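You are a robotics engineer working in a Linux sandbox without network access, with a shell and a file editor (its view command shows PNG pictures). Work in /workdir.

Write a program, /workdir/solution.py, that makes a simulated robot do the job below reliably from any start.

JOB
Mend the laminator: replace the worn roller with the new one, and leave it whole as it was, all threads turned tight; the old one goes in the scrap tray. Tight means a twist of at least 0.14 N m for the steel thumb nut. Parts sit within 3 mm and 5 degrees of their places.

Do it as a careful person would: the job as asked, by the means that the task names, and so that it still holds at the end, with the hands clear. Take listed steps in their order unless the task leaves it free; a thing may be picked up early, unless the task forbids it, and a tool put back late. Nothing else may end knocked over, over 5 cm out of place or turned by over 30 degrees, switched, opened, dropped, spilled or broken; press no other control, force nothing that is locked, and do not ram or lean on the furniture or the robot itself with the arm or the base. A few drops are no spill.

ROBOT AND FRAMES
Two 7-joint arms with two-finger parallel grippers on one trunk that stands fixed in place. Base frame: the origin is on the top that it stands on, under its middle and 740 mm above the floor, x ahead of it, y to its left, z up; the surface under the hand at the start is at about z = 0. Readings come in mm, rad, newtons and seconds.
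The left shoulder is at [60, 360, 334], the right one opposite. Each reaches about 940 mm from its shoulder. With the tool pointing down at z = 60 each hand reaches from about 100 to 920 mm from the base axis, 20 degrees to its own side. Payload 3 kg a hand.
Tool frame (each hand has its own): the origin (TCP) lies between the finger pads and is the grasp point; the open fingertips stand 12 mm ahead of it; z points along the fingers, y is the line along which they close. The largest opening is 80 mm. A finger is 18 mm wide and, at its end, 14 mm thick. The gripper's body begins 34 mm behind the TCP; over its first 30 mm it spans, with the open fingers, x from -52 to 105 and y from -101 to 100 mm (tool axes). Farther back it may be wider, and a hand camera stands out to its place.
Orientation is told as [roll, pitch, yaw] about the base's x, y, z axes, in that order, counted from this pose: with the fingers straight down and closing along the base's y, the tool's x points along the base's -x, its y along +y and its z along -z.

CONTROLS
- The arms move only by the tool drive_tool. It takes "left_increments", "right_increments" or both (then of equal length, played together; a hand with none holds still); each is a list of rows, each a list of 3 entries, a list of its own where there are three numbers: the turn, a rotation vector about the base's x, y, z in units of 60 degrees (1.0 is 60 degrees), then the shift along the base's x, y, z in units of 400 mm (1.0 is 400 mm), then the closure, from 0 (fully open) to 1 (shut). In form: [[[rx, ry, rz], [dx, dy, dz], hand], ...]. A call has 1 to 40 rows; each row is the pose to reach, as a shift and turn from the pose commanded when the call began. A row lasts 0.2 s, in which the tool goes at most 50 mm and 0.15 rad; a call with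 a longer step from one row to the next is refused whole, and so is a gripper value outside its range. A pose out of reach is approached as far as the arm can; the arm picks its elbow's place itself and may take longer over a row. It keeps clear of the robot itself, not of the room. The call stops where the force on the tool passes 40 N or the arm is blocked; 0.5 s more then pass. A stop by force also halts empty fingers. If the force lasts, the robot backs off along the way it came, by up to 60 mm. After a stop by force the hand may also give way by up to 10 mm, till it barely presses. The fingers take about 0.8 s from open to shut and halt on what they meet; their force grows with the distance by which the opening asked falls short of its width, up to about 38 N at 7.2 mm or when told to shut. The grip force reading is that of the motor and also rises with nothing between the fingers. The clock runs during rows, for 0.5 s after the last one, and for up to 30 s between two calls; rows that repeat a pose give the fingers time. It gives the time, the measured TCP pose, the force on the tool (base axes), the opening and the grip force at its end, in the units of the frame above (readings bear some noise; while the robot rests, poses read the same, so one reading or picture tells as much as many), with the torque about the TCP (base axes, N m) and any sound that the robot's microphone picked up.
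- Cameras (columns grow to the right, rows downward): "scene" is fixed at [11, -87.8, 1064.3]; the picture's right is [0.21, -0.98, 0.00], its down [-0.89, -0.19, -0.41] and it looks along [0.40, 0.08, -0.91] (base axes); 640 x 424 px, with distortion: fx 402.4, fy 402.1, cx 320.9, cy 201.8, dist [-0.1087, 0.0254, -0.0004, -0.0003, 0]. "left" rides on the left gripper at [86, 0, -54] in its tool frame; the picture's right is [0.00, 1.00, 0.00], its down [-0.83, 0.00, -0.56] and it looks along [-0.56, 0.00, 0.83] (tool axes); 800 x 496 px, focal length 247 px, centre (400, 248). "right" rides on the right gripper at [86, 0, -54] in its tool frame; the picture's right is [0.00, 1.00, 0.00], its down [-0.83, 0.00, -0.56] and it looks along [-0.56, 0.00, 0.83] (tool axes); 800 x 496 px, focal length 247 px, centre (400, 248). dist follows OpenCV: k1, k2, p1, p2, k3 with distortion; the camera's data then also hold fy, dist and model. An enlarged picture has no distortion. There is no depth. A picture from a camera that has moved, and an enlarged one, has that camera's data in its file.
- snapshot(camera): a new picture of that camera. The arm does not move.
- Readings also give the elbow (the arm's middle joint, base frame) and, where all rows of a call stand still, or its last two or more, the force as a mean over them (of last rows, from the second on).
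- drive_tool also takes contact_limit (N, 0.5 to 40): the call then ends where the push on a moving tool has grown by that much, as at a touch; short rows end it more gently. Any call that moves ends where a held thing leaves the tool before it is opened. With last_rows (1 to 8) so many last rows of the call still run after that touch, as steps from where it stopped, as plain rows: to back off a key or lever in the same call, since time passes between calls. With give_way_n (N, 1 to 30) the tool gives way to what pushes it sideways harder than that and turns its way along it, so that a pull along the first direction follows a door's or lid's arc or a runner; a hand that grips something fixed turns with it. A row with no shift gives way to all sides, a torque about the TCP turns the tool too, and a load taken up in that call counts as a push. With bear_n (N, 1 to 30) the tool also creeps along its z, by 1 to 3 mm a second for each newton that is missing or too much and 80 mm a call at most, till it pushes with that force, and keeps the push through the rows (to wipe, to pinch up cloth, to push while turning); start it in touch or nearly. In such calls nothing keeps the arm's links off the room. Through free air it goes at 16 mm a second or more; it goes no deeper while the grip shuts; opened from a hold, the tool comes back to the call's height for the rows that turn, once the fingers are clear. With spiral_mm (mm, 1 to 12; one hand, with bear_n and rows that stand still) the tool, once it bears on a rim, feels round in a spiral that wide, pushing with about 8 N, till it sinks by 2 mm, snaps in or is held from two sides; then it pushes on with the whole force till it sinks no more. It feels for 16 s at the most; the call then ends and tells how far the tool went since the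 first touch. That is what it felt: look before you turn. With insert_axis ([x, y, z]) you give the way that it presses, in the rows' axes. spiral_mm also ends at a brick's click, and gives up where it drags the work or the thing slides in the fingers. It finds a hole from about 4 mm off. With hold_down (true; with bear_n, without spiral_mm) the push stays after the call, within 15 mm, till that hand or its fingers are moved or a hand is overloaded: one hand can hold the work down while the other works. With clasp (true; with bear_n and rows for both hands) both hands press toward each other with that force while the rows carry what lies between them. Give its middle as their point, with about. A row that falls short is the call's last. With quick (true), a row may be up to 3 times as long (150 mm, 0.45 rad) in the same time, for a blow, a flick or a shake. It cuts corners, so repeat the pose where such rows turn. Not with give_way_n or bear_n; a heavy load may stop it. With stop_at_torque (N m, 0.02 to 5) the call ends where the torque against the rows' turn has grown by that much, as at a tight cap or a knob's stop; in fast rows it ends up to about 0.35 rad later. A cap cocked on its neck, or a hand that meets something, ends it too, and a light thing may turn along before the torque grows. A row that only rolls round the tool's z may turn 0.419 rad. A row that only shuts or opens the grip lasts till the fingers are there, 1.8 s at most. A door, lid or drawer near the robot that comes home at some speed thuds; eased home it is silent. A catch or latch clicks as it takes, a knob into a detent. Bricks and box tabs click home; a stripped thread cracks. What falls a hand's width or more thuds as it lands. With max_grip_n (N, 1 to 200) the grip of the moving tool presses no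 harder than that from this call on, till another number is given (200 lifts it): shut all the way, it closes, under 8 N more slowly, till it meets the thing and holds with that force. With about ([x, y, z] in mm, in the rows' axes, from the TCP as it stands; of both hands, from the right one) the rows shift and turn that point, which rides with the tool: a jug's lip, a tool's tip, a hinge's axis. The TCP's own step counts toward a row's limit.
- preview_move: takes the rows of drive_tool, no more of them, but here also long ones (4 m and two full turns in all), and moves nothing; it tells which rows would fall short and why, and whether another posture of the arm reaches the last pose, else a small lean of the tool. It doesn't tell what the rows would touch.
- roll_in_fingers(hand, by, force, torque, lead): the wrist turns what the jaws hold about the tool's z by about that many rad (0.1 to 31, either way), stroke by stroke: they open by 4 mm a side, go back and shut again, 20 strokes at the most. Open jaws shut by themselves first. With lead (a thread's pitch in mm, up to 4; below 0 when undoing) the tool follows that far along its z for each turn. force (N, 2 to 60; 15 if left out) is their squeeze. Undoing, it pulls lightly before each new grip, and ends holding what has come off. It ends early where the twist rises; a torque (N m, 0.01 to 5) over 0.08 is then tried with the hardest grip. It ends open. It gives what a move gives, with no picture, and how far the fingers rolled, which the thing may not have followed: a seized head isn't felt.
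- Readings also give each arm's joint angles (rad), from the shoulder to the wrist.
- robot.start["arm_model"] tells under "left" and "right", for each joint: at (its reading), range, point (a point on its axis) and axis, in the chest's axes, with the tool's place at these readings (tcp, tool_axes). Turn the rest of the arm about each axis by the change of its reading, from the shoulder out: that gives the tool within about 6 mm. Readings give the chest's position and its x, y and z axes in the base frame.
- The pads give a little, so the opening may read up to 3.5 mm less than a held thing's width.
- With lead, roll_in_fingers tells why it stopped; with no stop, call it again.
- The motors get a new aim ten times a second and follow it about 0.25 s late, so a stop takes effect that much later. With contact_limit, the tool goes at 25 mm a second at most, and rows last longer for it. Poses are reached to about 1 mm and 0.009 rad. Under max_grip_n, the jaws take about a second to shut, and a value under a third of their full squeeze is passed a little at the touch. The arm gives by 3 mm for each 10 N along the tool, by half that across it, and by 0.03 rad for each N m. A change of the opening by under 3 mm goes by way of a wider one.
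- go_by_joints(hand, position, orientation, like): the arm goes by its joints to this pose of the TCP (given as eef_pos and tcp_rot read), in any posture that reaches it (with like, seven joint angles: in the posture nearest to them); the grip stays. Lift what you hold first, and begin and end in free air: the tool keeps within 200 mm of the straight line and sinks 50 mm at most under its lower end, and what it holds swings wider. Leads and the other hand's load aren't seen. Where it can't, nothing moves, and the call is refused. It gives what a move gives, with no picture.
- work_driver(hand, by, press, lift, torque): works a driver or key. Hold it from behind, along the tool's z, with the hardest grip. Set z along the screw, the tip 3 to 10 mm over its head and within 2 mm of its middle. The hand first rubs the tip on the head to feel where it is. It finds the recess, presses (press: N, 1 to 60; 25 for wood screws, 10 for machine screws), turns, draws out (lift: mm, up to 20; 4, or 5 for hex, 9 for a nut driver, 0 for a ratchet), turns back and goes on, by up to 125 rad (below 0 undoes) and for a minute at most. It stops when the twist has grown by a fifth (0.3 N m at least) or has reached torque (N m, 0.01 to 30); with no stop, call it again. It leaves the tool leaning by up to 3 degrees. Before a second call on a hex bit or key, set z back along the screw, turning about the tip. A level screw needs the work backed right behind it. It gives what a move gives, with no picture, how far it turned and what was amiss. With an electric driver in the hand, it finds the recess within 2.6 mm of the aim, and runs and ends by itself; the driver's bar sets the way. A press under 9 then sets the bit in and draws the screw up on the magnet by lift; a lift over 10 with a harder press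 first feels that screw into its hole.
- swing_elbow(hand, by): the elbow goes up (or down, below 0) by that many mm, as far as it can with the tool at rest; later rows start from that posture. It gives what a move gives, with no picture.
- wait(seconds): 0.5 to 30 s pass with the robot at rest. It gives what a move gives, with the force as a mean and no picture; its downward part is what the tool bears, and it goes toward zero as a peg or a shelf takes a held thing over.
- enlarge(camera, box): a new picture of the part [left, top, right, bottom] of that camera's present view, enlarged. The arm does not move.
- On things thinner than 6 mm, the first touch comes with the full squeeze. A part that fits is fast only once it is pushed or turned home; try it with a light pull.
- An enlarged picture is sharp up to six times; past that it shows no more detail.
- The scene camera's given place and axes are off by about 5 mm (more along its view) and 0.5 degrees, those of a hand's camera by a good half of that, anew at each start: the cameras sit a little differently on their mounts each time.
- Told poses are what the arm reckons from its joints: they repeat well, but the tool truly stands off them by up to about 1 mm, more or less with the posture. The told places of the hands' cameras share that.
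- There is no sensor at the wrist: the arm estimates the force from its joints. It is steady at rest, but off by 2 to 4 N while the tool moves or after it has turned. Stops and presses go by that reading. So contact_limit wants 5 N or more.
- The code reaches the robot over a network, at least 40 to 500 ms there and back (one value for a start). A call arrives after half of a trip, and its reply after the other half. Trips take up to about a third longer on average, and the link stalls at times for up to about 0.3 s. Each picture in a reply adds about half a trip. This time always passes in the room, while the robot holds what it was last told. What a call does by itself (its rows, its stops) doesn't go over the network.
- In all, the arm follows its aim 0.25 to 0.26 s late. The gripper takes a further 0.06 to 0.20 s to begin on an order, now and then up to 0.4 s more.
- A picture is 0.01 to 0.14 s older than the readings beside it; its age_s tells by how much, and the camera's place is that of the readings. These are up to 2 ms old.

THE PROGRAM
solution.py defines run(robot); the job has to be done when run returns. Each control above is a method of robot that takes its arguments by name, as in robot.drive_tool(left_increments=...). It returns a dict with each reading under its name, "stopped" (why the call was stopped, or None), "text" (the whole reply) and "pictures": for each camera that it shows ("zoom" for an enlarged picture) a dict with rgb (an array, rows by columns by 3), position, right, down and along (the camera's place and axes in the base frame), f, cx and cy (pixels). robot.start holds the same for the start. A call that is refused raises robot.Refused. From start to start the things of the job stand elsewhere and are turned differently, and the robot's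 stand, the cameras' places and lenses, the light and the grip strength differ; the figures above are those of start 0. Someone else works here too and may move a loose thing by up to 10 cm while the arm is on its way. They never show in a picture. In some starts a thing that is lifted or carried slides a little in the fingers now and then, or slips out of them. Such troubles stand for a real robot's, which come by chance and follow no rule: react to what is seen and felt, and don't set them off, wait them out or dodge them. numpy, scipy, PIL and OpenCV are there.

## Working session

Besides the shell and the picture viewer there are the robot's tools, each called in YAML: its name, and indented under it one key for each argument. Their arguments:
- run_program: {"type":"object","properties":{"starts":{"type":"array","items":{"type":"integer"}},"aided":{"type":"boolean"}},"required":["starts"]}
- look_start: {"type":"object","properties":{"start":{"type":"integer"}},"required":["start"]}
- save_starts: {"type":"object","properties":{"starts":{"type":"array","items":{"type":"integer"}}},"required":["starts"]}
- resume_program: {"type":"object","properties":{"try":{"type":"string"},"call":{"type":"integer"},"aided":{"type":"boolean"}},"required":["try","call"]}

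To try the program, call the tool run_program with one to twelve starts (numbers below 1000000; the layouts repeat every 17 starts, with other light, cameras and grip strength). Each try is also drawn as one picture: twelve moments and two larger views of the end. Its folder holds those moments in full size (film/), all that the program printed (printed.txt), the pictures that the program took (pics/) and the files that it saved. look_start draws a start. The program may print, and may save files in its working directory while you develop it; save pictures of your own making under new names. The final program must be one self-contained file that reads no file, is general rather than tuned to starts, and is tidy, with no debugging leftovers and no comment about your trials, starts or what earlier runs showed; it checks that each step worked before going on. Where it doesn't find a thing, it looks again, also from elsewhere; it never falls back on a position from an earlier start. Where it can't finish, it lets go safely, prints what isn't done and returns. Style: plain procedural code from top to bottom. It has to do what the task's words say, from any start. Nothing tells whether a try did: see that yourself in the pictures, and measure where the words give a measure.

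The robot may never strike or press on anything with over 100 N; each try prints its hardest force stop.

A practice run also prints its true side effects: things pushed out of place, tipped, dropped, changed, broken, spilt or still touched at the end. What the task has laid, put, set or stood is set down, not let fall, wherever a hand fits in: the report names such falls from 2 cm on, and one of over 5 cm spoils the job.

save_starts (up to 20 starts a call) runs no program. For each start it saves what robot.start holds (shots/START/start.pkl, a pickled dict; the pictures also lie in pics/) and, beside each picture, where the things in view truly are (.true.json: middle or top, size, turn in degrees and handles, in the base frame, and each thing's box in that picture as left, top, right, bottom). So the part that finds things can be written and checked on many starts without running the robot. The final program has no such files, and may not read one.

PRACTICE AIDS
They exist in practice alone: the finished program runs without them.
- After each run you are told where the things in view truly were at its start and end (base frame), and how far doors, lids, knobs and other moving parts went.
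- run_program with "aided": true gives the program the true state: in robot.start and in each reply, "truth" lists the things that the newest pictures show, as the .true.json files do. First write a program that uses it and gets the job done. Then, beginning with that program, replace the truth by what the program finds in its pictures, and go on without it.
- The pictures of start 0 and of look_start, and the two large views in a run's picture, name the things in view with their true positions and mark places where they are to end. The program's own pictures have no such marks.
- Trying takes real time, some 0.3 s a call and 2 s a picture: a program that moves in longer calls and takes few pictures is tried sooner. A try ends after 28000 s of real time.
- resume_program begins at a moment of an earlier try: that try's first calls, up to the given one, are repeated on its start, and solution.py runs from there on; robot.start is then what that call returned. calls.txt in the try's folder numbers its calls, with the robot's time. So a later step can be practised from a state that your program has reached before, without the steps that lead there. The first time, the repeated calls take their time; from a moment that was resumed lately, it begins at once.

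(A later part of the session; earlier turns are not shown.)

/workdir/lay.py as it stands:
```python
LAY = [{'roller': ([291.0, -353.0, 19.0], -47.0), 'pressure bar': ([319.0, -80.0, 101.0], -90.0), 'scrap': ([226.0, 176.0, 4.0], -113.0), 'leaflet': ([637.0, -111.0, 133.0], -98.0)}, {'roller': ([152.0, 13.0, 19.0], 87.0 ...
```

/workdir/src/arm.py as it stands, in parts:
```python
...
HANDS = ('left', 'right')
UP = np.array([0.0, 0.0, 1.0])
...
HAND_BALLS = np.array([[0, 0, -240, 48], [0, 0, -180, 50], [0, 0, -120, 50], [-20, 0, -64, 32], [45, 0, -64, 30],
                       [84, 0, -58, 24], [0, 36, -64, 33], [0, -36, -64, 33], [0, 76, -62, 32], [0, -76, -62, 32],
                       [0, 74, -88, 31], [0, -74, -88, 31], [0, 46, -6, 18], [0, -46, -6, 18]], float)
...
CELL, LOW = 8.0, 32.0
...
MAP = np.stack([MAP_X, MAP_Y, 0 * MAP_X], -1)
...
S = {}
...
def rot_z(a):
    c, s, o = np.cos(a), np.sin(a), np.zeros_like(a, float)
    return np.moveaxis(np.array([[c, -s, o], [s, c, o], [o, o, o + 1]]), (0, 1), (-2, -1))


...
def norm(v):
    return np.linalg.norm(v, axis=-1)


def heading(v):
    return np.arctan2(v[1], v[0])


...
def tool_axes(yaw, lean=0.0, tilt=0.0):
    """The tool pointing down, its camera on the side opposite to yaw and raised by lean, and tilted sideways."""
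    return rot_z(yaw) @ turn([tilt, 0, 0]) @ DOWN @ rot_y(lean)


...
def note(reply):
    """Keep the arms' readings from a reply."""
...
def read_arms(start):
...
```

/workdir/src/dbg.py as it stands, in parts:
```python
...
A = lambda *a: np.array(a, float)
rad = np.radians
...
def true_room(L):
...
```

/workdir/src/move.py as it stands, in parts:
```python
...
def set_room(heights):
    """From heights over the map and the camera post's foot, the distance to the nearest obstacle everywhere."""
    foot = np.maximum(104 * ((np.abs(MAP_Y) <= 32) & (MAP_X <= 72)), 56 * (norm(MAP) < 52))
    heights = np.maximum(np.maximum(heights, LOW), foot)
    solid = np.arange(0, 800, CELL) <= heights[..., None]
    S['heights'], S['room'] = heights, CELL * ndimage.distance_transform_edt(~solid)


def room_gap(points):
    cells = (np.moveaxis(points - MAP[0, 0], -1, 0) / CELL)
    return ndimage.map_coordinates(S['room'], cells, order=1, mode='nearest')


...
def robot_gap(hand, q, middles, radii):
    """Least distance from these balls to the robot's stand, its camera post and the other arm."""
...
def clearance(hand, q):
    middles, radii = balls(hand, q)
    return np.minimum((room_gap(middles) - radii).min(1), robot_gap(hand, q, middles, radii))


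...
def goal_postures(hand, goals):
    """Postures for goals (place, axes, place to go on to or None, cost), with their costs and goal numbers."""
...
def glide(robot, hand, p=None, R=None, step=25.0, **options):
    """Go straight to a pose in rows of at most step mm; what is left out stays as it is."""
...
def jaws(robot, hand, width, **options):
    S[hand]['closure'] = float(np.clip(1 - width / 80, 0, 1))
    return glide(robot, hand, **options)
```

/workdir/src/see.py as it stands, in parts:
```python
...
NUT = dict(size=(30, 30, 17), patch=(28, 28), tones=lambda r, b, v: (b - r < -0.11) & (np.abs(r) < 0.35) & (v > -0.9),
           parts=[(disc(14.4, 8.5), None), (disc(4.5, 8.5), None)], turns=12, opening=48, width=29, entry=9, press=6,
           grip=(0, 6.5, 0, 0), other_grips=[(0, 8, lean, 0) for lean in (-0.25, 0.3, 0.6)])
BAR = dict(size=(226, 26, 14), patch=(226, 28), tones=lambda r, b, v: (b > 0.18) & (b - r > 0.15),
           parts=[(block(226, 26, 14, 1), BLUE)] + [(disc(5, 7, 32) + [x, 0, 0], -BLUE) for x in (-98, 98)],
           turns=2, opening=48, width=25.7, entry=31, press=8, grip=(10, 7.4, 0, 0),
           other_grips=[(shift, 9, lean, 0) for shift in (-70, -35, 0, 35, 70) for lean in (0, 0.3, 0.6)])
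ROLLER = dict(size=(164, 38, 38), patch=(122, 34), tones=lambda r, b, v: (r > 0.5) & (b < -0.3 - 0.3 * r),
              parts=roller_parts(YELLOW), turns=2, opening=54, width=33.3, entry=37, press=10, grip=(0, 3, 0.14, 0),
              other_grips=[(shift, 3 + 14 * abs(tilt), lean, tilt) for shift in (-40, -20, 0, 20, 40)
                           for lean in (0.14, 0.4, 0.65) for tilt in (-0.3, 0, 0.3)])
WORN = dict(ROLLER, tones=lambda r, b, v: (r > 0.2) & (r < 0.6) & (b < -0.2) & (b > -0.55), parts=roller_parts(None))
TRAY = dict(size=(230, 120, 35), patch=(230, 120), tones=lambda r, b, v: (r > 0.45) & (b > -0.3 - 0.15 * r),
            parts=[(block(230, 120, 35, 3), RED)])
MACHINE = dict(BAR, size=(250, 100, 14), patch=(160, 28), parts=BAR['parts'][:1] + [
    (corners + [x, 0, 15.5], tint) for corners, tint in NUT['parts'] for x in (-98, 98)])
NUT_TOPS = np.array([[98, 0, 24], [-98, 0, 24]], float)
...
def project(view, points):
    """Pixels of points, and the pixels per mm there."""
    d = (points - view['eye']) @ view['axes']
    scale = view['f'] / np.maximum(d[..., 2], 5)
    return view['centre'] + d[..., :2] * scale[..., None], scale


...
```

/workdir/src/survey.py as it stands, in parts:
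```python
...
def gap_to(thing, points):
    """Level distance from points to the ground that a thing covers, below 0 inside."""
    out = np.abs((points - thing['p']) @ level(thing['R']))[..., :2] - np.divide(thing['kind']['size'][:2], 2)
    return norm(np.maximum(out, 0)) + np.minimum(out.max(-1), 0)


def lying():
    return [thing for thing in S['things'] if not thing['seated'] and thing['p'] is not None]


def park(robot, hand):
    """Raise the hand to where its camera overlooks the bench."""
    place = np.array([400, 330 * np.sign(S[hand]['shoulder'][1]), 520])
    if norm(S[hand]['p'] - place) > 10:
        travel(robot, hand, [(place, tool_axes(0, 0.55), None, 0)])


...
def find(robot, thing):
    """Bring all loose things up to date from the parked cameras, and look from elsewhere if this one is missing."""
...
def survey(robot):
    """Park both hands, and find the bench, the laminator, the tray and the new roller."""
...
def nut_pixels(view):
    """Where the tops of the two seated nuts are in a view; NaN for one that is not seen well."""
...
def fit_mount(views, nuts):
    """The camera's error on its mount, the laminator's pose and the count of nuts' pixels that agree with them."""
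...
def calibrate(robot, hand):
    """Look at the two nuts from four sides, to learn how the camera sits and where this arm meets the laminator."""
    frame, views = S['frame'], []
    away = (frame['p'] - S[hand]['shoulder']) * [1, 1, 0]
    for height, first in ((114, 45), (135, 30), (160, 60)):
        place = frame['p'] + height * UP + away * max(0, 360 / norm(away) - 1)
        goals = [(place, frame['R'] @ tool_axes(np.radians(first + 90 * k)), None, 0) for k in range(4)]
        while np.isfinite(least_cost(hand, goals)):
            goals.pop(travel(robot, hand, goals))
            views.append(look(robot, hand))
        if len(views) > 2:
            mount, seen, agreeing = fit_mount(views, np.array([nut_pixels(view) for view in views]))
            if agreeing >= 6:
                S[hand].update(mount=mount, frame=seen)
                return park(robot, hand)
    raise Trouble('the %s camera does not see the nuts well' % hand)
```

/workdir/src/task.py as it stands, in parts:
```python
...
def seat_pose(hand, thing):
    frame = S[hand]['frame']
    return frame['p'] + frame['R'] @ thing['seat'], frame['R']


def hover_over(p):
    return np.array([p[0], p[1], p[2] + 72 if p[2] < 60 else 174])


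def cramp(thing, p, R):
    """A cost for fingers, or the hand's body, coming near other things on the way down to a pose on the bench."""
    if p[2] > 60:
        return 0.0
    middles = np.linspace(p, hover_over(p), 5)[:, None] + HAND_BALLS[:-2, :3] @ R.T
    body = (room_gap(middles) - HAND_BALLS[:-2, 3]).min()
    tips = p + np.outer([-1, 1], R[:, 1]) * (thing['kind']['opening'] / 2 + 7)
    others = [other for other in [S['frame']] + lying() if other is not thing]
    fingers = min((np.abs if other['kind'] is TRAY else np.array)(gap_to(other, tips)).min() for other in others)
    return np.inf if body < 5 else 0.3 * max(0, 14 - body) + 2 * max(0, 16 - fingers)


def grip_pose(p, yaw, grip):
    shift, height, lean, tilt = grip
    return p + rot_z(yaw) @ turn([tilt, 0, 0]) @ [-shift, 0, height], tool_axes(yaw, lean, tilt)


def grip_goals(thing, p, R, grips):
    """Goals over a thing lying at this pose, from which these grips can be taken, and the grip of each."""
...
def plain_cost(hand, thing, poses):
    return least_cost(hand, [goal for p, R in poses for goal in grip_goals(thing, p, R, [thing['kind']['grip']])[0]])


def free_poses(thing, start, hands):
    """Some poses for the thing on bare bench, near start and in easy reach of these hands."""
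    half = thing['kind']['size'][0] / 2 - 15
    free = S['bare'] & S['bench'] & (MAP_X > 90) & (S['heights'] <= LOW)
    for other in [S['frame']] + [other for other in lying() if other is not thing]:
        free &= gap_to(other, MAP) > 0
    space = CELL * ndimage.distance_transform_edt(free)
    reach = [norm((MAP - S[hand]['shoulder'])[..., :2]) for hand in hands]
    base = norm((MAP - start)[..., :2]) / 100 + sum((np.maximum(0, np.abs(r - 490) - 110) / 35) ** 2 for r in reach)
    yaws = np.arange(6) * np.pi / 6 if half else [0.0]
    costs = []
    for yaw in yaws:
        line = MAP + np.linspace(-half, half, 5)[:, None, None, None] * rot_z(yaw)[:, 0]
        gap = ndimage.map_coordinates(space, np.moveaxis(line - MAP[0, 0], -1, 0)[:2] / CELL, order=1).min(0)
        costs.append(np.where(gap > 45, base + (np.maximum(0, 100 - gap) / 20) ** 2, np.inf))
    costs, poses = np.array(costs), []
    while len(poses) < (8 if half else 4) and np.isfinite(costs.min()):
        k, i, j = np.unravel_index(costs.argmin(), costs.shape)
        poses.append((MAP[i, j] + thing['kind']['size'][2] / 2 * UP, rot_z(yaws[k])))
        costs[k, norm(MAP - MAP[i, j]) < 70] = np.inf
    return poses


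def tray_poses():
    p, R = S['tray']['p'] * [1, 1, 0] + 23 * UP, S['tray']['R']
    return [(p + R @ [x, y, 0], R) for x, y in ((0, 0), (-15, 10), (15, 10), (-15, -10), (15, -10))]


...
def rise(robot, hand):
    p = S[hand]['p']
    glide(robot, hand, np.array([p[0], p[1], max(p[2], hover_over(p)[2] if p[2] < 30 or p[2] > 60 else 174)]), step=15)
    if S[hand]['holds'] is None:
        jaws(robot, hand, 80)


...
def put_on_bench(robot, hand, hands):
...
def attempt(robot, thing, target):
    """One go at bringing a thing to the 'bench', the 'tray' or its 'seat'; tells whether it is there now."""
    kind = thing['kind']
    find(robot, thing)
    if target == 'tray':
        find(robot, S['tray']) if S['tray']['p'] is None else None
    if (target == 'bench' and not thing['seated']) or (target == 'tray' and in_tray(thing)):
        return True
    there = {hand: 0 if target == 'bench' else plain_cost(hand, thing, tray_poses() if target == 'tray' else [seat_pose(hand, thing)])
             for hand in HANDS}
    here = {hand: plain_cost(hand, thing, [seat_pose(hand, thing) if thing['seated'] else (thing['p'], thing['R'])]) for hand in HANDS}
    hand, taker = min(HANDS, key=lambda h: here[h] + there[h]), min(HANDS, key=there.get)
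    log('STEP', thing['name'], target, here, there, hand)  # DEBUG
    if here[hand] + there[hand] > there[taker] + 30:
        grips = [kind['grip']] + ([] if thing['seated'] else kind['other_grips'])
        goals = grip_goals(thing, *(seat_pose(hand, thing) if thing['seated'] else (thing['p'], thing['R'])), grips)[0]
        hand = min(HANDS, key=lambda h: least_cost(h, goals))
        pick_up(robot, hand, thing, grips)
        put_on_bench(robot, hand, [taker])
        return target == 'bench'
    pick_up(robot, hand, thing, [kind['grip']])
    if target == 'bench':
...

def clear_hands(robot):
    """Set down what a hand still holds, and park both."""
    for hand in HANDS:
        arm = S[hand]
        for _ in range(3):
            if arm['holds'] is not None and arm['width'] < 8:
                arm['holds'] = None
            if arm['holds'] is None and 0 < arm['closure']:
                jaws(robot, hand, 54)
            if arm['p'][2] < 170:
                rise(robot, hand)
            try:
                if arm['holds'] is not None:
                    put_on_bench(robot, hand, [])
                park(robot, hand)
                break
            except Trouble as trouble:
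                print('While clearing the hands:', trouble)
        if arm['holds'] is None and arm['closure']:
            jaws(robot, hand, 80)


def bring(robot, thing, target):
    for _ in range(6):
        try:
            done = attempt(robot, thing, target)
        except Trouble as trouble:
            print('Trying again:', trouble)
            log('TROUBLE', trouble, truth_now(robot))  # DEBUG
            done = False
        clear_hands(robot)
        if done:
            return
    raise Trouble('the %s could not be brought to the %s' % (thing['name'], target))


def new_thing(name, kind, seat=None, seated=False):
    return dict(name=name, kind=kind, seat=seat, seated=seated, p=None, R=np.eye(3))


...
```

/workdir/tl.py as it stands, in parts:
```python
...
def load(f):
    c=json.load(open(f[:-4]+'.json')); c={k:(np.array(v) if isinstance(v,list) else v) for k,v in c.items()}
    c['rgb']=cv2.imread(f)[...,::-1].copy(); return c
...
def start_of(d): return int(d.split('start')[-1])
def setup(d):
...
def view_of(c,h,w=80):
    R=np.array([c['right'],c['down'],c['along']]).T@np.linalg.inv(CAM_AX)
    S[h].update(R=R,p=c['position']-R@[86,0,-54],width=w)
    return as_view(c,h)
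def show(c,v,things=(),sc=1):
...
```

```bash
cd /workdir && python3 - <<'EOF'
s=open('src/task.py').read()
s=s.replace("    glide(robot, hand, np.array([p[0], p[1], max(p[2], hover_over(p)[2] if p[2] < 30 or p[2] > 60 else 174)]), step=15)\n","    glide(robot, hand, np.maximum(p, hover_over(p)), step=15)\n")
a=s.index("def clear_hands"); b=s.index("def bring")
s=s[:a]+'''def clear_hands(robot):
    """Set down what a hand still holds, and park both."""
    note(robot.wait(seconds=0.5))
    for hand in HANDS:
        arm = S[hand]
        for _ in range(3):
            if arm['width'] < 8:
                arm['holds'] = None
            if arm['holds'] is None and arm['width'] < 40:
                jaws(robot, hand, arm['width'] + 18)
            if clearance(hand, arm['q'][None])[0] < 4:
                rise(robot, hand)
            try:
                if arm['holds'] is not None:
                    put_on_bench(robot, hand, [])
                if arm['closure']:
                    jaws(robot, hand, 80)
                park(robot, hand)
                break
            except Trouble as trouble:
                print('While clearing the hands:', trouble)


'''+s[b:]
s=s.replace('''    if target == 'tray':
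        find(robot, S['tray']) if S['tray']['p'] is None else None
''','''    if target == 'tray' and S['tray']['p'] is None:
        find(robot, S['tray'])
''')
open('src/task.py','w').write(s)
EOF
cat > build.sh <<'EOF'
#!/bin/sh
# dev build with debug helpers
cd /workdir && cat src/arm.py src/move.py src/see.py src/survey.py src/task.py src/dbg.py > solution.py && python3 -c "import solution"
EOF
chmod +x build.sh; ./build.sh; python3 -m pyflakes solution.py 2>/dev/null | head
cat > t10.py <<'EOF'
# offline feasibility of all layouts with true positions
exec(open('tl.py').read())
def log(*a): pass
for s in range(17):
    L=LAY[s]; read_arms(pickle.load(open(f'shots/{s}/start.pkl','rb'))); t0=time.time()
    mid=true_room(L); Ht=S['heights'].copy()
    S['frame']=dict(kind=MACHINE,p=mid+101*UP,R=rot_z(-np.pi/2))
    along, across = np.abs(np.moveaxis((MAP - mid) @ S['frame']['R'], -1, 0))[:2]
    m=(along<135)&(across<55); Ht[m]=np.select([along > 122, across < 18, (across < 41) & (along > 62)], [0, 125, 90], 0.0)[m]; Ht[Ht==36]=0
    set_room(Ht)
    for h in HANDS:
        S[h]['frame']=S['frame']; S[h]['q']=A(0,0,0,1.5,0,1.5,0)
    for h in HANDS:
        q,c,_=goal_postures(h,[(A(400,330*np.sign(S[h]['shoulder'][1]),520),tool_axes(0,.55),None,0)]); S[h]['q']=q[c.argmin()]
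    S['tray']=dict(new_thing('tray',TRAY),p=A(*L['scrap'][0]),R=rot_z(rad(L['scrap'][1])))
    new=dict(new_thing('new',ROLLER,-26*UP),p=A(*L['roller'][0]),R=rot_z(rad(L['roller'][1])))
    worn=new_thing('worn',WORN,-26*UP,True); bar=new_thing('bar',BAR,0*UP,True); nuts=[new_thing('n',NUT,t-8.5*UP,True) for t in NUT_TOPS]
    S['things']=[S['tray'],new,worn,bar]+nuts
    f=lambda t,P:'%4.0f%4.0f'%tuple(plain_cost(h,t,P) for h in HANDS)
    g=grip_goals(new,new['p'],new['R'],[ROLLER['grip']]+ROLLER['other_grips'])
    best=[]
    for h in HANDS:
        q,c,k=goal_postures(h,g[0]); best.append((c.min().round(),g[1][k[c.argmin()]][1]) if len(c) else None)
    print(s,'nuts',*[f(n,[seat_pose('left',n)]) for n in nuts],'bar',f(bar,[seat_pose('left',bar)]),'seat',f(worn,[seat_pose('left',worn)]),'tray',f(worn,tray_poses()),'new',f(new,[(new['p'],new['R'])]),[(float(b[0]),b[1]) if b else None for b in best] if min(plain_cost(h,new,[(new['p'],new['R'])]) for h in HANDS)>8 else '','%.0fs'%(time.time()-t0))
EOF
python3 t10.py
```

```text
0 nuts    0   9    0   1 bar    0   3 seat    1   1 tray    5   0 new    4   6  2s
1 nuts    0   0    7   0 bar    1   0 seat    1   1 tray   10   9 new  inf inf [(11.0, (-40, 3, 0.4, 0)), (7.0, (-40, 3, 0.4, 0))] 1s
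2 nuts    0   2    0   0 bar    2   1 seat    1   1 tray   11   2 new    2   9  1s
3 nuts    0 inf    0   0 bar    0   3 seat    1   2 tray    8   0 new   10   8 [(10.0, (-20, 3, 0.14, 0)), (8.0, (0, 3, 0.14, 0))] 2s
4 nuts    0 inf    0   2 bar    0 inf seat    0  12 tray    7   0 new    3  16  2s
5 nuts    0 inf    0   0 bar    0   3 seat    1   2 tray    5   0 new  inf   6  3s
6 nuts    0   0    2   0 bar    1   1 seat    2   1 tray    5   5 new    3   1  3s
7 nuts    0   2    0   0 bar    2   1 seat    1   1 tray    5   1 new    6   1  2s
8 nuts    0   0    7   0 bar    1   0 seat    1   1 tray    8   7 new    2   1  4s
9 nuts    1 inf    0   2 bar    0 inf seat    1  18 tray    1   0 new  inf  13 [None, (11.0, (-20, 3, 0.14, 0))] 2s
10 nuts    0 inf    0   0 bar    0   3 seat    1   2 tray    1   0 new   10   6  2s
11 nuts    0 inf    0   0 bar    0   3 seat    1   2 tray    7   0 new  inf inf [None, None] 1s
12 nuts    1 inf    0   2 bar    0 inf seat    1  24 tray    1   1 new  inf   8 [None, (8.0, (0, 3, 0.14, 0))] 2s
13 nuts    0 inf    0   0 bar    0   3 seat    1   2 tray    6   0 new    8   4  1s
14 nuts    0 inf    0   0 bar    0   3 seat    1   2 tray    5   0 new  inf   9 [(28.0, (-40, 3, 0.4, 0)), (7.0, (0, 3, 0.4, 0))] 1s
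15 nuts    0   2    0   0 bar    2   1 seat    1   1 tray    5   1 new   10   6  2s
16 nuts    0 inf    0   0 bar    0   3 seat    1   2 tray    8   0 new  inf   6  2s
```

```bash
cd /workdir && sed -e 's/for s in range(17)/for s in (11,)/' t10.py > t11.py && cat >> t11.py <<'EOF'
o=[]
for shift in (-40,-20,0,20,40):
  for lean in (.14,.4,.65):
    for tilt in (-.45,-.3,0,.3,.45):
      for fl in (0,np.pi):
        p,R=grip_pose(new['p'],heading(new['R'][:,0])+fl,(shift,3+14*abs(tilt),lean,tilt))
        m=np.linspace(p,hover_over(p),5)[:,None]+HAND_BALLS[:-2,:3]@R.T
        G=room_gap(m)-HAND_BALLS[:-2,3]
        G2=np.where(G<m[...,2]-32-HAND_BALLS[:-2,3]-.5,G,99)
        o.append((G2.min().round(1),(m[0,:,2]-HAND_BALLS[:-2,3]).min().round(),shift,lean,tilt,round(fl),int(G2.argmin()%12)))
for a in sorted(o,reverse=True)[:25]: print(*a)
EOF
python3 t11.py
```

```text
11 nuts    0 inf    0   0 bar    0   3 seat    1   2 tray    7   0 new  inf inf [None, None] 2s
25.3 18.0 -40 0.14 0.45 3 8
25.2 18.0 20 0.14 0.45 3 8
24.6 18.0 0 0.14 -0.45 0 9
24.5 14.0 -20 0.4 0.45 3 8
23.5 18.0 40 0.14 -0.45 0 9
22.8 14.0 40 0.4 0.45 3 8
22.7 18.0 -20 0.14 0.45 3 8
21.0 18.0 0 0.14 0.45 3 8
20.8 18.0 20 0.14 -0.45 0 9
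20.0 14.0 20 0.4 -0.45 0 9
19.3 14.0 -40 0.4 0.45 3 8
18.1 14.0 20 0.4 0.45 3 8
18.1 14.0 0 0.4 0.45 3 8
17.9 7.0 -20 0.65 0.45 3 8
17.1 14.0 40 0.4 -0.45 0 9
16.8 7.0 0 0.65 0.45 3 8
13.7 7.0 40 0.65 0.45 3 8
12.9 30.0 40 0.14 0.3 3 9
12.5 7.0 40 0.65 -0.45 0 9
12.4 7.0 -40 0.65 0.45 3 8
12.0 30.0 -20 0.14 -0.3 0 10
11.3 30.0 -40 0.14 0.3 3 8
11.2 7.0 20 0.65 0.45 3 8
10.1 26.0 -20 0.4 0.3 3 8
10.1 18.0 40 0.14 0.45 3 11
```

```bash
cd /workdir && python3 - <<'EOF'
s=open('src/move.py').read()
s=s.replace("    heights = np.maximum(np.maximum(heights, LOW), foot)\n","    heights = np.maximum(heights, foot)\n")
s=s.replace("    return np.minimum((room_gap(middles) - radii).min(1), robot_gap(hand, q, middles, radii))","    room = np.minimum(room_gap(middles), middles[..., 2] - LOW) - radii\n    return np.minimum(room.min(1), robot_gap(hand, q, middles, radii))")
open('src/move.py','w').write(s)
s=open('src/see.py').read()
s=s.replace("opening=54","opening=50").replace("(shift, 3 + 14 * abs(tilt), lean, tilt)","(shift, 3 + 15 * abs(tilt), lean, tilt)").replace("(-0.3, 0, 0.3)","(-0.28, 0, 0.28)")
open('src/see.py','w').write(s)
s=open('src/task.py').read()
a=s.index("    middles = np.linspace(p, hover_over(p), 5)"); b=s.index("def grip_pose")
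s=s[:a]+'''    middles = np.linspace(p, hover_over(p), 5)[:, None] + HAND_BALLS[:-2, :3] @ R.T
    tips = p + np.outer([-1, 1], R[:, 1]) * (thing['kind']['opening'] / 2 + 7)
    body, fingers = room_gap(middles), np.inf
    for other in [S['frame']] + [other for other in lying() if other is not thing]:
        over = middles[..., 2] - other['kind']['size'][2]
        body = np.minimum(body, np.hypot(gap_to(other, middles).clip(0), over.clip(0)))
        gaps = gap_to(other, tips)
        fingers = min(fingers, (np.abs(gaps) if other['kind'] is TRAY else gaps).min())
    body = (body - HAND_BALLS[:-2, 3]).min()
    return np.inf if body < 4 else 0.5 * max(0, 12 - body) + 2 * max(0, 16 - fingers)


'''+s[b:]
s=s.replace("(S['heights'] <= LOW)","(S['heights'] == 0)")
open('src/task.py','w').write(s)
EOF
./build.sh; python3 t10.py
```

```text
0 nuts    0   9    0   1 bar    0   3 seat    1   1 tray    5   0 new    4   6  3s
1 nuts    0   0    7   0 bar    1   0 seat    1   1 tray   10   9 new  inf inf [(10.0, (-40, 3, 0.4, 0)), (6.0, (-40, 3, 0.4, 0))] 2s
2 nuts    0   2    0   0 bar    2   1 seat    1   1 tray   11   2 new    3   9  2s
3 nuts    0 inf    0   0 bar    0   3 seat    1   2 tray    8   0 new   10   8 [(9.0, (0, 7.2, 0.14, 0.28)), (5.0, (0, 3, 0.65, 0))] 2s
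4 nuts    0 inf    0   2 bar    0 inf seat    0  12 tray    7   0 new    3  16  2s
5 nuts    0 inf    0   0 bar    0   3 seat    1   2 tray    5   0 new  inf   6  2s
6 nuts    0   0    2   0 bar    1   1 seat    2   1 tray    5   5 new    3   1  3s
7 nuts    0   2    0   0 bar    2   1 seat    1   1 tray    5   1 new    6   1  3s
8 nuts    0   0    7   0 bar    1   0 seat    1   1 tray    8   7 new    2   1  3s
9 nuts    1 inf    0   2 bar    0 inf seat    1  18 tray    1   0 new  inf  13 [(29.0, (0, 7.2, 0.14, 0.28)), (9.0, (0, 3, 0.65, 0))] 2s
10 nuts    0 inf    0   0 bar    0   3 seat    1   2 tray    1   0 new   10   6  3s
11 nuts    0 inf    0   0 bar    0   3 seat    1   2 tray    7   0 new  inf inf [(7.0, (-20, 7.2, 0.14, -0.28)), (11.0, (0, 7.2, 0.4, -0.28))] 1s
12 nuts    1 inf    0   2 bar    0 inf seat    1  24 tray    1   1 new  inf   8 [None, (8.0, (0, 3, 0.14, 0))] 1s
13 nuts    0 inf    0   0 bar    0   3 seat    1   2 tray    6   0 new    8   4  2s
14 nuts    0 inf    0   0 bar    0   3 seat    1   2 tray    5   0 new  inf   9 [(21.0, (-40, 7.2, 0.4, 0.28)), (5.0, (0, 3, 0.65, 0))] 2s
15 nuts    0   2    0   0 bar    2   1 seat    1   1 tray    5   1 new   10   6  2s
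16 nuts    0 inf    0   0 bar    0   3 seat    1   2 tray    8   0 new  inf   6  2s
```

```bash
cd /workdir && sed -i 's/    if here\[hand\] + there\[hand\] > there\[taker\] + 30:/    if here[hand] > 25 or there[hand] > there[taker] + 12:/' src/task.py && ./build.sh
```

```text
(no output)
```

run_program:
  starts: [0,18,26,28]
  aided: true

```text
start 0: the program crashed; ended at 652 s after 127 calls; force stops 1, the hardest at 40 N; side effects: none; picture: runs/023_start0/film.png
truly, at the start (base frame, mm): roller middle [291.0, -353.0, 19.0], turned -47.0 degrees; pressure bar middle [319.0, -80.0, 101.0], turned -90.0 degrees; steel thumb nut middle [319.0, 18.0, 117.0], turned -90.0 degrees; steel thumb nut middle [319.0, -178.0, 117.0], turned -90.0 degrees; worn roller middle [319.0, -80.0, 75.0], turned -90.0 degrees; scrap top [226.0, 176.0, 4.0], turned -113.0 degrees; leaflet middle [637.0, -111.0, 133.0], turned -98.0 degrees
truly, at the end (base frame, mm): roller middle [291.0, -353.0, 19.0], turned -47.0 degrees; pressure bar middle [463.0, 255.0, 7.0], turned -60.0 degrees; steel thumb nut middle [395.0, 140.0, 9.0], turned 88.0 degrees; steel thumb nut middle [181.0, -145.0, 9.0], turned 135.0 degrees; worn roller middle [319.0, -80.0, 75.0], turned -90.0 degrees; scrap top [226.0, 176.0, 4.0], turned -113.0 degrees
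Traceback (most recent call last):
  File "solution.py", line 1035, in run
    bring(robot, *steps[0])
    ~~~~~^^^^^^^^^^^^^^^^^^
  File "solution.py", line 1005, in bring
    done = attempt(robot, thing, target)
  File "solution.py", line 950, in attempt
    if (target == 'bench' and not thing['seated']) or (target == 'tray' and in_tray(thing)):
                                                                            ~~~~~~~^^^^^^^
  File "solution.py", line 889, in in_tray
    ends = thing['p'] + np.outer([-75, 75], thing['R'][:, 0])
           ~~~~~~~~~~~^~~~~~~~~~~~~~~~~~~~~~~~~~~~~~~~~~~~~~~
TypeError: unsupported operand type(s) for +: 'NoneType' and 'float'

start 18: the program crashed; ended at 604 s after 130 calls; force stops 0; side effects: none; picture: runs/023_start18/film.png
truly, at the start (base frame, mm): roller middle [152.0, 13.0, 19.0], turned 87.0 degrees; pressure bar middle [319.0, 70.0, 101.0], turned -90.0 degrees; steel thumb nut middle [319.0, 168.0, 117.0], turned -90.0 degrees; steel thumb nut middle [319.0, -28.0, 117.0], turned -90.0 degrees; worn roller middle [319.0, 70.0, 75.0], turned -90.0 degrees; scrap top [233.0, 291.0, 4.0], turned -119.0 degrees; leaflet middle [608.0, 91.0, 133.0], turned -107.0 degrees
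truly, at the end (base frame, mm): roller middle [152.0, 13.0, 19.0], turned 87.0 degrees; pressure bar middle [417.0, -241.0, 7.0], turned -60.0 degrees; steel thumb nut middle [447.0, 132.0, 9.0], turned -75.0 degrees; steel thumb nut middle [246.0, -149.0, 9.0], turned -135.0 degrees; worn roller middle [319.0, 70.0, 75.0], turned -90.0 degrees; scrap top [233.0, 291.0, 4.0], turned -119.0 degrees
Traceback (most recent call last):
  File "solution.py", line 1035, in run
    bring(robot, *steps[0])
    ~~~~~^^^^^^^^^^^^^^^^^^
  File "solution.py", line 1005, in bring
    done = attempt(robot, thing, target)
  File "solution.py", line 950, in attempt
    if (target == 'bench' and not thing['seated']) or (target == 'tray' and in_tray(thing)):
                                                                            ~~~~~~~^^^^^^^
  File "solution.py", line 889, in in_tray
    ends = thing['p'] + np.outer([-75, 75], thing['R'][:, 0])
           ~~~~~~~~~~~^~~~~~~~~~~~~~~~~~~~~~~~~~~~~~~~~~~~~~~
TypeError: unsupported operand type(s) for +: 'NoneType' and 'float'

start 26: the program crashed; ended at 958 s after 135 calls; force stops 0; side effects: none; picture: runs/023_start26/film.png
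truly, at the start (base frame, mm): roller middle [228.0, -471.0, 19.0], turned 140.0 degrees; pressure bar middle [319.0, -230.0, 101.0], turned -90.0 degrees; steel thumb nut middle [319.0, -132.0, 117.0], turned -90.0 degrees; steel thumb nut middle [319.0, -328.0, 117.0], turned -90.0 degrees; worn roller middle [319.0, -230.0, 75.0], turned -90.0 degrees; scrap top [240.0, 42.0, 4.0], turned -79.0 degrees; leaflet middle [634.0, -337.0, 133.0], turned -91.0 degrees
truly, at the end (base frame, mm): roller middle [228.0, -471.0, 19.0], turned 140.0 degrees; pressure bar middle [473.0, 160.0, 7.0], turned -149.0 degrees; steel thumb nut middle [412.0, -24.0, 9.0], turned 55.0 degrees; steel thumb nut middle [183.0, -216.0, 9.0], turned -70.0 degrees; worn roller middle [319.0, -230.0, 75.0], turned -90.0 degrees; scrap top [240.0, 42.0, 4.0], turned -79.0 degrees
Traceback (most recent call last):
  File "solution.py", line 1035, in run
    bring(robot, *steps[0])
    ~~~~~^^^^^^^^^^^^^^^^^^
  File "solution.py", line 1005, in bring
    done = attempt(robot, thing, target)
  File "solution.py", line 950, in attempt
    if (target == 'bench' and not thing['seated']) or (target == 'tray' and in_tray(thing)):
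                                                                            ~~~~~~~^^^^^^^
  File "solution.py", line 889, in in_tray
    ends = thing['p'] + np.outer([-75, 75], thing['R'][:, 0])
           ~~~~~~~~~~~^~~~~~~~~~~~~~~~~~~~~~~~~~~~~~~~~~~~~~~
TypeError: unsupported operand type(s) for +: 'NoneType' and 'float'

start 28: the program crashed; ended at 601 s after 124 calls; force stops 0; side effects: none; picture: runs/023_start28/film.png
truly, at the start (base frame, mm): roller middle [197.0, -73.0, 19.0], turned 106.0 degrees; pressure bar middle [319.0, -130.0, 101.0], turned -90.0 degrees; steel thumb nut middle [319.0, -32.0, 117.0], turned -90.0 degrees; steel thumb nut middle [319.0, -228.0, 117.0], turned -90.0 degrees; worn roller middle [319.0, -130.0, 75.0], turned -90.0 degrees; scrap top [250.0, 155.0, 4.0], turned -54.0 degrees; leaflet middle [620.0, -61.0, 133.0], turned -97.0 degrees
truly, at the end (base frame, mm): roller middle [197.0, -73.0, 19.0], turned 106.0 degrees; pressure bar middle [440.0, 249.0, 7.0], turned -90.0 degrees; steel thumb nut middle [424.0, 40.0, 9.0], turned 75.0 degrees; steel thumb nut middle [439.0, -44.0, 9.0], turned 15.0 degrees; worn roller middle [319.0, -130.0, 75.0], turned -90.0 degrees; scrap top [250.0, 155.0, 4.0], turned -54.0 degrees
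Traceback (most recent call last):
  File "solution.py", line 1035, in run
    bring(robot, *steps[0])
    ~~~~~^^^^^^^^^^^^^^^^^^
  File "solution.py", line 1005, in bring
    done = attempt(robot, thing, target)
  File "solution.py", line 950, in attempt
    if (target == 'bench' and not thing['seated']) or (target == 'tray' and in_tray(thing)):
                                                                            ~~~~~~~^^^^^^^
  File "solution.py", line 889, in in_tray
    ends = thing['p'] + np.outer([-75, 75], thing['R'][:, 0])
           ~~~~~~~~~~~^~~~~~~~~~~~~~~~~~~~~~~~~~~~~~~~~~~~~~~
TypeError: unsupported operand type(s) for +: 'NoneType' and 'float'
```

```bash
cd /workdir && grep -v -e '^hop' -e '^pic' -e '^glide' runs/023_start0/log.txt | cut -c1-260; grep -c '^hop' runs/023_*/log.txt; grep -c REFUSED runs/023_*/log.txt; grep -h '^roll' runs/023_start26/log.txt | cut -c1-200
```

```text
spot tray score 1.00 support 0.99 [230.52 178.02  17.5 ] 68.2 |T scrap [226, 176, 4] y-113.0 tNone zNone
spot new roller score 0.98 support 0.88 [ 289.38 -343.5    19.  ] 132.9 |T roller [291, -353, 19] y-47.0 t0 z[0.0, 38.0]
mount [-2.01  2.57 -2.95 -0.01 -0.   -0.   -2.67  0.9   0.01] res [0.53 0.65 0.63 0.48 0.19 0.36 0.32 0.01]
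mount [ 2.51 -0.65  3.19  0.   -0.   -0.   -3.76  0.77  0.  ] res [0.16 0.19 0.3  0.5  0.16 0.56 0.2  0.55]
spot tray score 1.00 support 0.94 [229.13 177.55  17.5 ] 68.6 |T scrap [226, 176, 4] y-113.0 tNone zNone
spot new roller score 0.98 support 0.92 [ 294.81 -351.9    19.  ] 132.8 |T roller [291, -353, 19] y-47.0 t0 z[0.0, 38.0]
STEP first nut bench {'left': np.float64(0.3243771314736373), 'right': np.float64(0.4769053667837043)} {'left': 0, 'right': 0} left
at grip first nut support 0.98 [315.82  20.1  119.06] [-2.98  1.75  2.56] |T steel  [319, 18, 117] y-90.0 t0 z[108.0, 125.0]; steel  [319, -178, 117] y-90.0 t0 z[108.0, 125.0]
roll left [318.6  18.  125.1] 45.8 -13.806 None None 163.6
roll left [319.   18.6 127.9] 44.9 -12.566 None None 225.4
roll left [319.   18.4 130.4] 28.8 -12.566 the force on the tool passed its limit at 40 N (the readings are from after the stop); the commanded pose is now the measured one None 286.0
roll left [318.8  18.7 136.4] 29.5 -5.201 it has come off its thread and is still held None 344.2
in hand first nut support 0.92 [389.8  132.29  77.24] moved [-4.51  0.1   3.57] [-0.4  -5.33 -0.05] |T steel  [392, 136, 80] y88.0 t1 z[71.0, 89.0]; steel  [319, -178, 117] y-90.0 t0 z[108.0, 125.0]
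spot first nut score 0.82 support 0.98 [395.1  140.98   8.5 ] -0.1 |T steel  [395, 140, 9] y88.0 t0 z[0.0, 17.0]; steel  [319, -178, 117] y-90.0 t0 z[108.0, 125.0]
spot tray score 1.00 support 0.94 [229.08 177.9   17.5 ] 68.5 |T scrap [226, 176, 4] y-113.0 tNone zNone
spot new roller score 0.99 support 0.91 [ 294.32 -352.1    19.  ] 132.9 |T roller [291, -353, 19] y-47.0 t0 z[0.0, 38.0]
spot first nut score 0.94 support 1.00 [394.42 141.16   8.5 ] 0.0 |T steel  [395, 140, 9] y88.0 t0 z[0.0, 17.0]; steel  [319, -178, 117] y-90.0 t0 z[108.0, 125.0]
STEP second nut bench {'left': np.float64(0.12746157678808723), 'right': np.float64(9.780021854633155)} {'left': 0, 'right': 0} left
at grip second nut support 1.00 [ 317.41 -174.45  118.99] [-2.35  3.2   2.49] |T steel  [395, 140, 9] y88.0 t0 z[0.0, 17.0]; steel  [319, -178, 117] y-90.0 t0 z[108.0, 125.0]
roll left [ 319.5 -176.9  126.8] 45.8 -14.853 None None 456.0
roll left [ 319.  -177.9  129.5] 44.9 -15.533 None None 530.0
roll left [ 319.2 -177.6  135.7] 28.8 -12.566 it has come off its thread and is still held None 588.8
in hand second nut support 0.97 [ 186.79 -143.89   79.61] moved [-2.05  0.06  1.17] [-0.03 -3.61  0.01] |T steel  [395, 140, 9] y88.0 t0 z[0.0, 17.0]; steel  [183, -144, 81] y135.0 t1 z[72.0, 90.0]
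spot second nut score 0.82 support 1.00 [ 180.87 -144.37    8.5 ] -0.0 |T steel  [395, 140, 9] y88.0 t0 z[0.0, 17.0]; steel  [181, -145, 9] y135.0 t0 z[0.0, 17.0]
spot tray score 1.00 support 0.95 [229.   177.75  17.5 ] 68.6 |T scrap [226, 176, 4] y-113.0 tNone zNone
spot new roller score 0.98 support 0.91 [ 294.2  -352.62   19.  ] 133.0 |T roller [291, -353, 19] y-47.0 t0 z[0.0, 38.0]
spot first nut score 0.93 support 1.00 [393.81 140.47   8.5 ] 0.0 |T steel  [395, 140, 9] y88.0 t0 z[0.0, 17.0]; steel  [181, -145, 9] y135.0 t0 z[0.0, 17.0]
spot second nut score 0.93 support 1.00 [ 181.88 -144.9     8.5 ] -0.0 |T steel  [395, 140, 9] y88.0 t0 z[0.0, 17.0]; steel  [181, -145, 9] y135.0 t0 z[0.0, 17.0]
STEP bar bench {'left': np.float64(0.43042362277725077), 'right': np.float64(3.038355677226762)} {'left': 0, 'right': 0} left
in hand bar support 1.00 [464.43 256.17  78.28] moved [-0.    0.35  0.45] [-0.14  0.33 -0.16] |T pressu [464, 256, 79] y-60.0 t0 z[71.0, 86.0]
spot bar score 0.97 support 0.85 [463.03 255.6    7.  ] 120.1 |T pressu [463, 255, 7] y-60.0 t0 z[0.0, 14.0]
spot tray score 1.00 support 0.95 [229.1  177.55  17.5 ] 68.5 |T scrap [226, 176, 4] y-113.0 tNone zNone
spot new roller score 0.98 support 0.91 [ 294.83 -351.15   19.  ] 132.9 |T roller [291, -353, 19] y-47.0 t0 z[0.0, 38.0]
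spot bar score 1.00 support 0.77 [467.38 256.02   7.  ] 119.2 |T pressu [463, 255, 7] y-60.0 t0 z[0.0, 14.0]
spot first nut score 0.95 support 1.00 [394.51 141.34   8.5 ] 0.0 |T steel  [395, 140, 9] y88.0 t0 z[0.0, 17.0]; steel  [181, -145, 9] y135.0 t0 z[0.0, 17.0]
spot second nut score 0.93 support 1.00 [ 181.83 -144.85    8.5 ] 0.0 |T steel  [395, 140, 9] y88.0 t0 z[0.0, 17.0]; steel  [181, -145, 9] y135.0 t0 z[0.0, 17.0]
runs/023_start0/log.txt:58
runs/023_start18/log.txt:62
runs/023_start26/log.txt:63
runs/023_start28/log.txt:56
runs/023_start0/log.txt:0
runs/023_start18/log.txt:0
runs/023_start26/log.txt:0
runs/023_start28/log.txt:0
roll left [ 318.7 -132.5  126. ] 45.8 -14.347 None None 187.3
roll left [ 319.  -132.3  128.8] 44.8 -15.708 None None 262.5
roll left [ 318.9 -132.2  130.6] 44.4 -11.345 None None 340.5
roll left [ 318.9 -131.6  137.6] 29.2 -6.475 it has come off its thread and is still held None 392.6
roll left [ 318.9 -328.   126.4] 45.8 -14.329 None None 515.5
roll left [ 319.5 -327.6  128.9] 44.8 -15.708 None None 589.9
roll left [ 319.4 -327.4  131. ] 44.4 -10.367 it turns too hard, or the strokes slip, at about 0.54 N m None 664.0
roll left [ 320.1 -328.   133.9] 45.6 -12.549 None None 746.8
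roll left [ 319.2 -327.7  137.4] 46.0 -13.456 None None 817.3
roll left [ 320.4 -327.1  144.6] 29.4 -9.442 it has come off its thread and is still held None 873.3
```

```bash
cd /workdir && grep -h -e '^in hand' -e '^at grip' -e '^STEP' runs/023_start{18,26,28}/log.txt | cut -c1-250
```

```text
STEP first nut bench {'left': np.float64(6.64952447688141), 'right': np.float64(0.13145404882475964)} {'left': 0, 'right': 0} right
at grip first nut support 0.90 [315.64 168.97 119.16] [-3.24  0.13  2.66] |T steel  [319, 168, 117] y-90.0 t0 z[108.0, 125.0]; steel  [319, -28, 117] y-90.0 t0 z[108.0, 125.0]
in hand first nut support 0.87 [433.44 125.17  77.81] moved [-7.   -0.74  2.5 ] [-0.76 -5.69  0.07] |T steel  [439, 128, 81] y-75.0 t1 z[72.0, 90.0]; steel  [319, -28, 117] y-90.0 t0 z[108.0, 125.0]
STEP second nut bench {'left': np.float64(0.24232201370407888), 'right': np.float64(0.3240302251307653)} {'left': 0, 'right': 0} left
at grip second nut support 0.99 [315.55 -26.38 119.32] [-3.19  1.6   2.82] |T steel  [447, 132, 9] y-75.0 t0 z[0.0, 17.0]; steel  [319, -28, 117] y-90.0 t0 z[108.0, 125.0]
in hand second nut support 0.99 [ 249.61 -154.99   79.52] moved [-3.67  0.06  1.22] [ 0.14 -3.86  0.02] |T steel  [447, 132, 9] y-75.0 t0 z[0.0, 17.0]; steel  [248, -152, 81] y-135.0 t1 z[72.0, 90.0]
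STEP bar bench {'left': np.float64(0.7525595021256263), 'right': np.float64(0.40336945482396985)} {'left': 0, 'right': 0} right
in hand bar support 0.92 [ 416.51 -239.55   80.29] moved [-0.15 -0.51 -1.18] [-1.38 -0.78  0.3 ] |T pressu [416, -240, 79] y-60.0 t0 z[72.0, 86.0]
STEP first nut bench {'left': np.float64(0.15032200207681373), 'right': np.float64(2.441144730761999)} {'left': 0, 'right': 0} left
at grip first nut support 0.99 [ 315.88 -129.42  119.22] [-3.03  2.59  2.72] |T steel  [319, -132, 117] y-90.0 t0 z[108.0, 125.0]; steel  [319, -328, 117] y-90.0 t0 z[108.0, 125.0]
in hand first nut support 1.00 [418.32 -24.05  78.18] moved [-2.82  0.23  2.26] [ 0.03 -4.36  0.01] |T steel  [415, -25, 80] y55.0 t0 z[71.0, 88.0]; steel  [319, -328, 117] y-90.0 t0 z[108.0, 125.0]
STEP second nut bench {'left': np.float64(1.2923250911717448), 'right': np.float64(inf)} {'left': 0, 'right': 0} left
at grip second nut support 1.00 [ 317.36 -323.83  119.6 ] [-1.8   4.19  3.1 ] |T steel  [412, -24, 9] y55.0 t0 z[0.0, 17.0]; steel  [319, -328, 117] y-90.0 t0 z[108.0, 125.0]
in hand second nut support 0.99 [ 185.45 -214.61   73.19] moved [1.73 0.23 6.9 ] [-0.2  -2.5   0.01] |T steel  [412, -24, 9] y55.0 t0 z[0.0, 17.0]; steel  [185, -215, 73] y-65.0 t0 z[64.0, 81.0]
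STEP bar bench {'left': np.float64(0.18707785539593436), 'right': np.float64(inf)} {'left': 0, 'right': 0} left
in hand bar support 0.97 [472.34 159.69  80.32] moved [ 0.12  0.06 -1.69] [ 0.15 -0.34  0.65] |T pressu [472, 160, 79] y-150.0 t0 z[72.0, 86.0]
STEP first nut bench {'left': np.float64(0.2594966126117771), 'right': np.float64(0.36793885894364414)} {'left': 0, 'right': 0} left
at grip first nut support 0.82 [315.64 -32.38 118.85] [-3.07 -0.47  2.35] |T steel  [319, -32, 117] y-90.0 t0 z[108.0, 125.0]; steel  [319, -228, 117] y-90.0 t0 z[108.0, 125.0]
in hand first nut support 0.78 [439.91  40.05  77.07] moved [-8.12 -0.29  3.03] [-0.16 -7.4   0.01] |T steel  [432, 40, 81] y75.0 t1 z[72.0, 90.0]; steel  [319, -228, 117] y-90.0 t0 z[108.0, 125.0]
STEP second nut bench {'left': np.float64(0.1074391096408556), 'right': np.float64(inf)} {'left': 0, 'right': 0} left
at grip second nut support 0.76 [ 318.68 -224.53  118.96] [-0.29  3.39  2.46] |T steel  [424, 40, 9] y75.0 t0 z[0.0, 17.0]; steel  [319, -228, 117] y-90.0 t0 z[108.0, 125.0]
in hand second nut support 0.84 [424.79 -52.3   76.55] moved [-9.25  0.07  3.54] [-1.19 -3.38  0.09] |T steel  [424, 40, 9] y75.0 t0 z[0.0, 17.0]; steel  [433, -48, 81] y15.0 t1 z[72.0, 90.0]
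STEP bar bench {'left': np.float64(0.3115808316167122), 'right': np.float64(3.213339592262363)} {'left': 0, 'right': 0} left
in hand bar support 1.00 [440.06 246.09  78.42] moved [-0.87 -0.19  0.4 ] [0.05 0.65 0.72] |T pressu [440, 246, 79] y-90.0 t0 z[72.0, 86.0]
```

```bash
cd /workdir && cat >> tl.py <<'EOF'
import re
def events(d,*keys):
    """(picture file, hand, width, log line) for log lines that start with one of keys"""
    out=[]; last=None
    files=sorted(f for f in glob.glob(d+'/pics/*.png') if not os.path.basename(f).startswith('000'))
    n=-1
    for l in open(d+'/log.txt'):
        if l.startswith('pic '):
            n+=1; a=l.split(); last=(files[n],a[2],float(a[4]) if a[4]!='None' else 80)
            assert a[2] in files[n]
        elif l.startswith(keys): out.append(last+(l.strip(),))
    return out
def nums(s): return np.array([float(x) for x in re.findall(r'-?\d+\.?\d*(?:e-?\d+)?',s)])
def restore(d):
    read_arms(pickle.load(open(f'shots/{start_of(d)%17}/start.pkl','rb')))
    L=[l for l in open(d+'/log.txt') if l.startswith('MOUNT')]
    if L:
        for l in L:
            h,v=l.split(None,2)[1:]; v=json.loads(v); S[h].update(mount=A(*v[0]),bench_tones=np.array(v[1],np.float32),frame=dict(kind=MACHINE,p=A(*v[2]),R=np.array(v[3])))
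        return
    cache=d+'/cal.pkl'
    if not os.path.exists(cache):
        vs=setup(d); P=A(*LAY[start_of(d)%17]['pressure bar'][0]); S['frame']=dict(kind=MACHINE,p=P,R=rot_z(-np.pi/2)); o={}
        for h in HANDS:
            views=[view_of(load(f),h) for f in sorted(glob.glob(f'{d}/pics/*_{h}.png'))[3:7]]
            m,fr,n=fit_mount(views,np.array([nut_pixels(v) for v in views])); o[h]=dict(mount=m,frame=fr,bench_tones=S[h]['bench_tones'])
        pickle.dump(o,open(cache,'wb'))
    for h,v in pickle.load(open(cache,'rb')).items(): S[h].update(v)
def log(*a): pass
EOF
python3 - <<'EOF'
s=open('/workdir/src/survey.py').read()
s=s.replace("                S[hand].update(mount=mount, frame=seen)\n","                S[hand].update(mount=mount, frame=seen)\n                log('MOUNT', hand, [a.tolist() for a in (mount, S[hand]['bench_tones'], seen['p'], seen['R'])])  # DEBUG\n")
open('/workdir/src/survey.py','w').write(s)
EOF
cat > t12.py <<'EOF'
exec(open('tl.py').read())
ims=[]
for d in sorted(glob.glob('runs/023_*')):
    restore(d)
    for f,h,w,l in events(d,'at grip first','in hand first','at grip second'):
        c=load(f); v=view_of(c,h,w)
        fr=S[h]['frame']; tops=fr['p']+NUT_TOPS@fr['R'].T
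        p=min(tops,key=lambda t:norm(t-S[h]['p']))-8.5*UP if 'at grip' in l else nums(l.split('support')[1])[1:4]
        im=show(c,v,[(NUT['parts'],p,np.eye(3))] if 'at grip' in l else [],4)
        x,y=(project(v,p+5*UP)[0]*4).astype(int); ims.append(im[y-220:y+220,x-240:x+240])
cv2.imwrite('v/a.png',np.vstack([np.hstack(ims[i:i+3]) for i in range(0,12,3)]))
EOF
python3 t12.py
```

```text
Traceback (most recent call last):
  File "/workdir/t12.py", line 4, in <module>
    restore(d)
    ~~~~~~~^^^
  File "<string>", line 69, in restore
_pickle.PicklingError: Can't pickle <function <lambda> at 0x7f5aee202520>: attribute lookup <lambda> on __main__ failed
```

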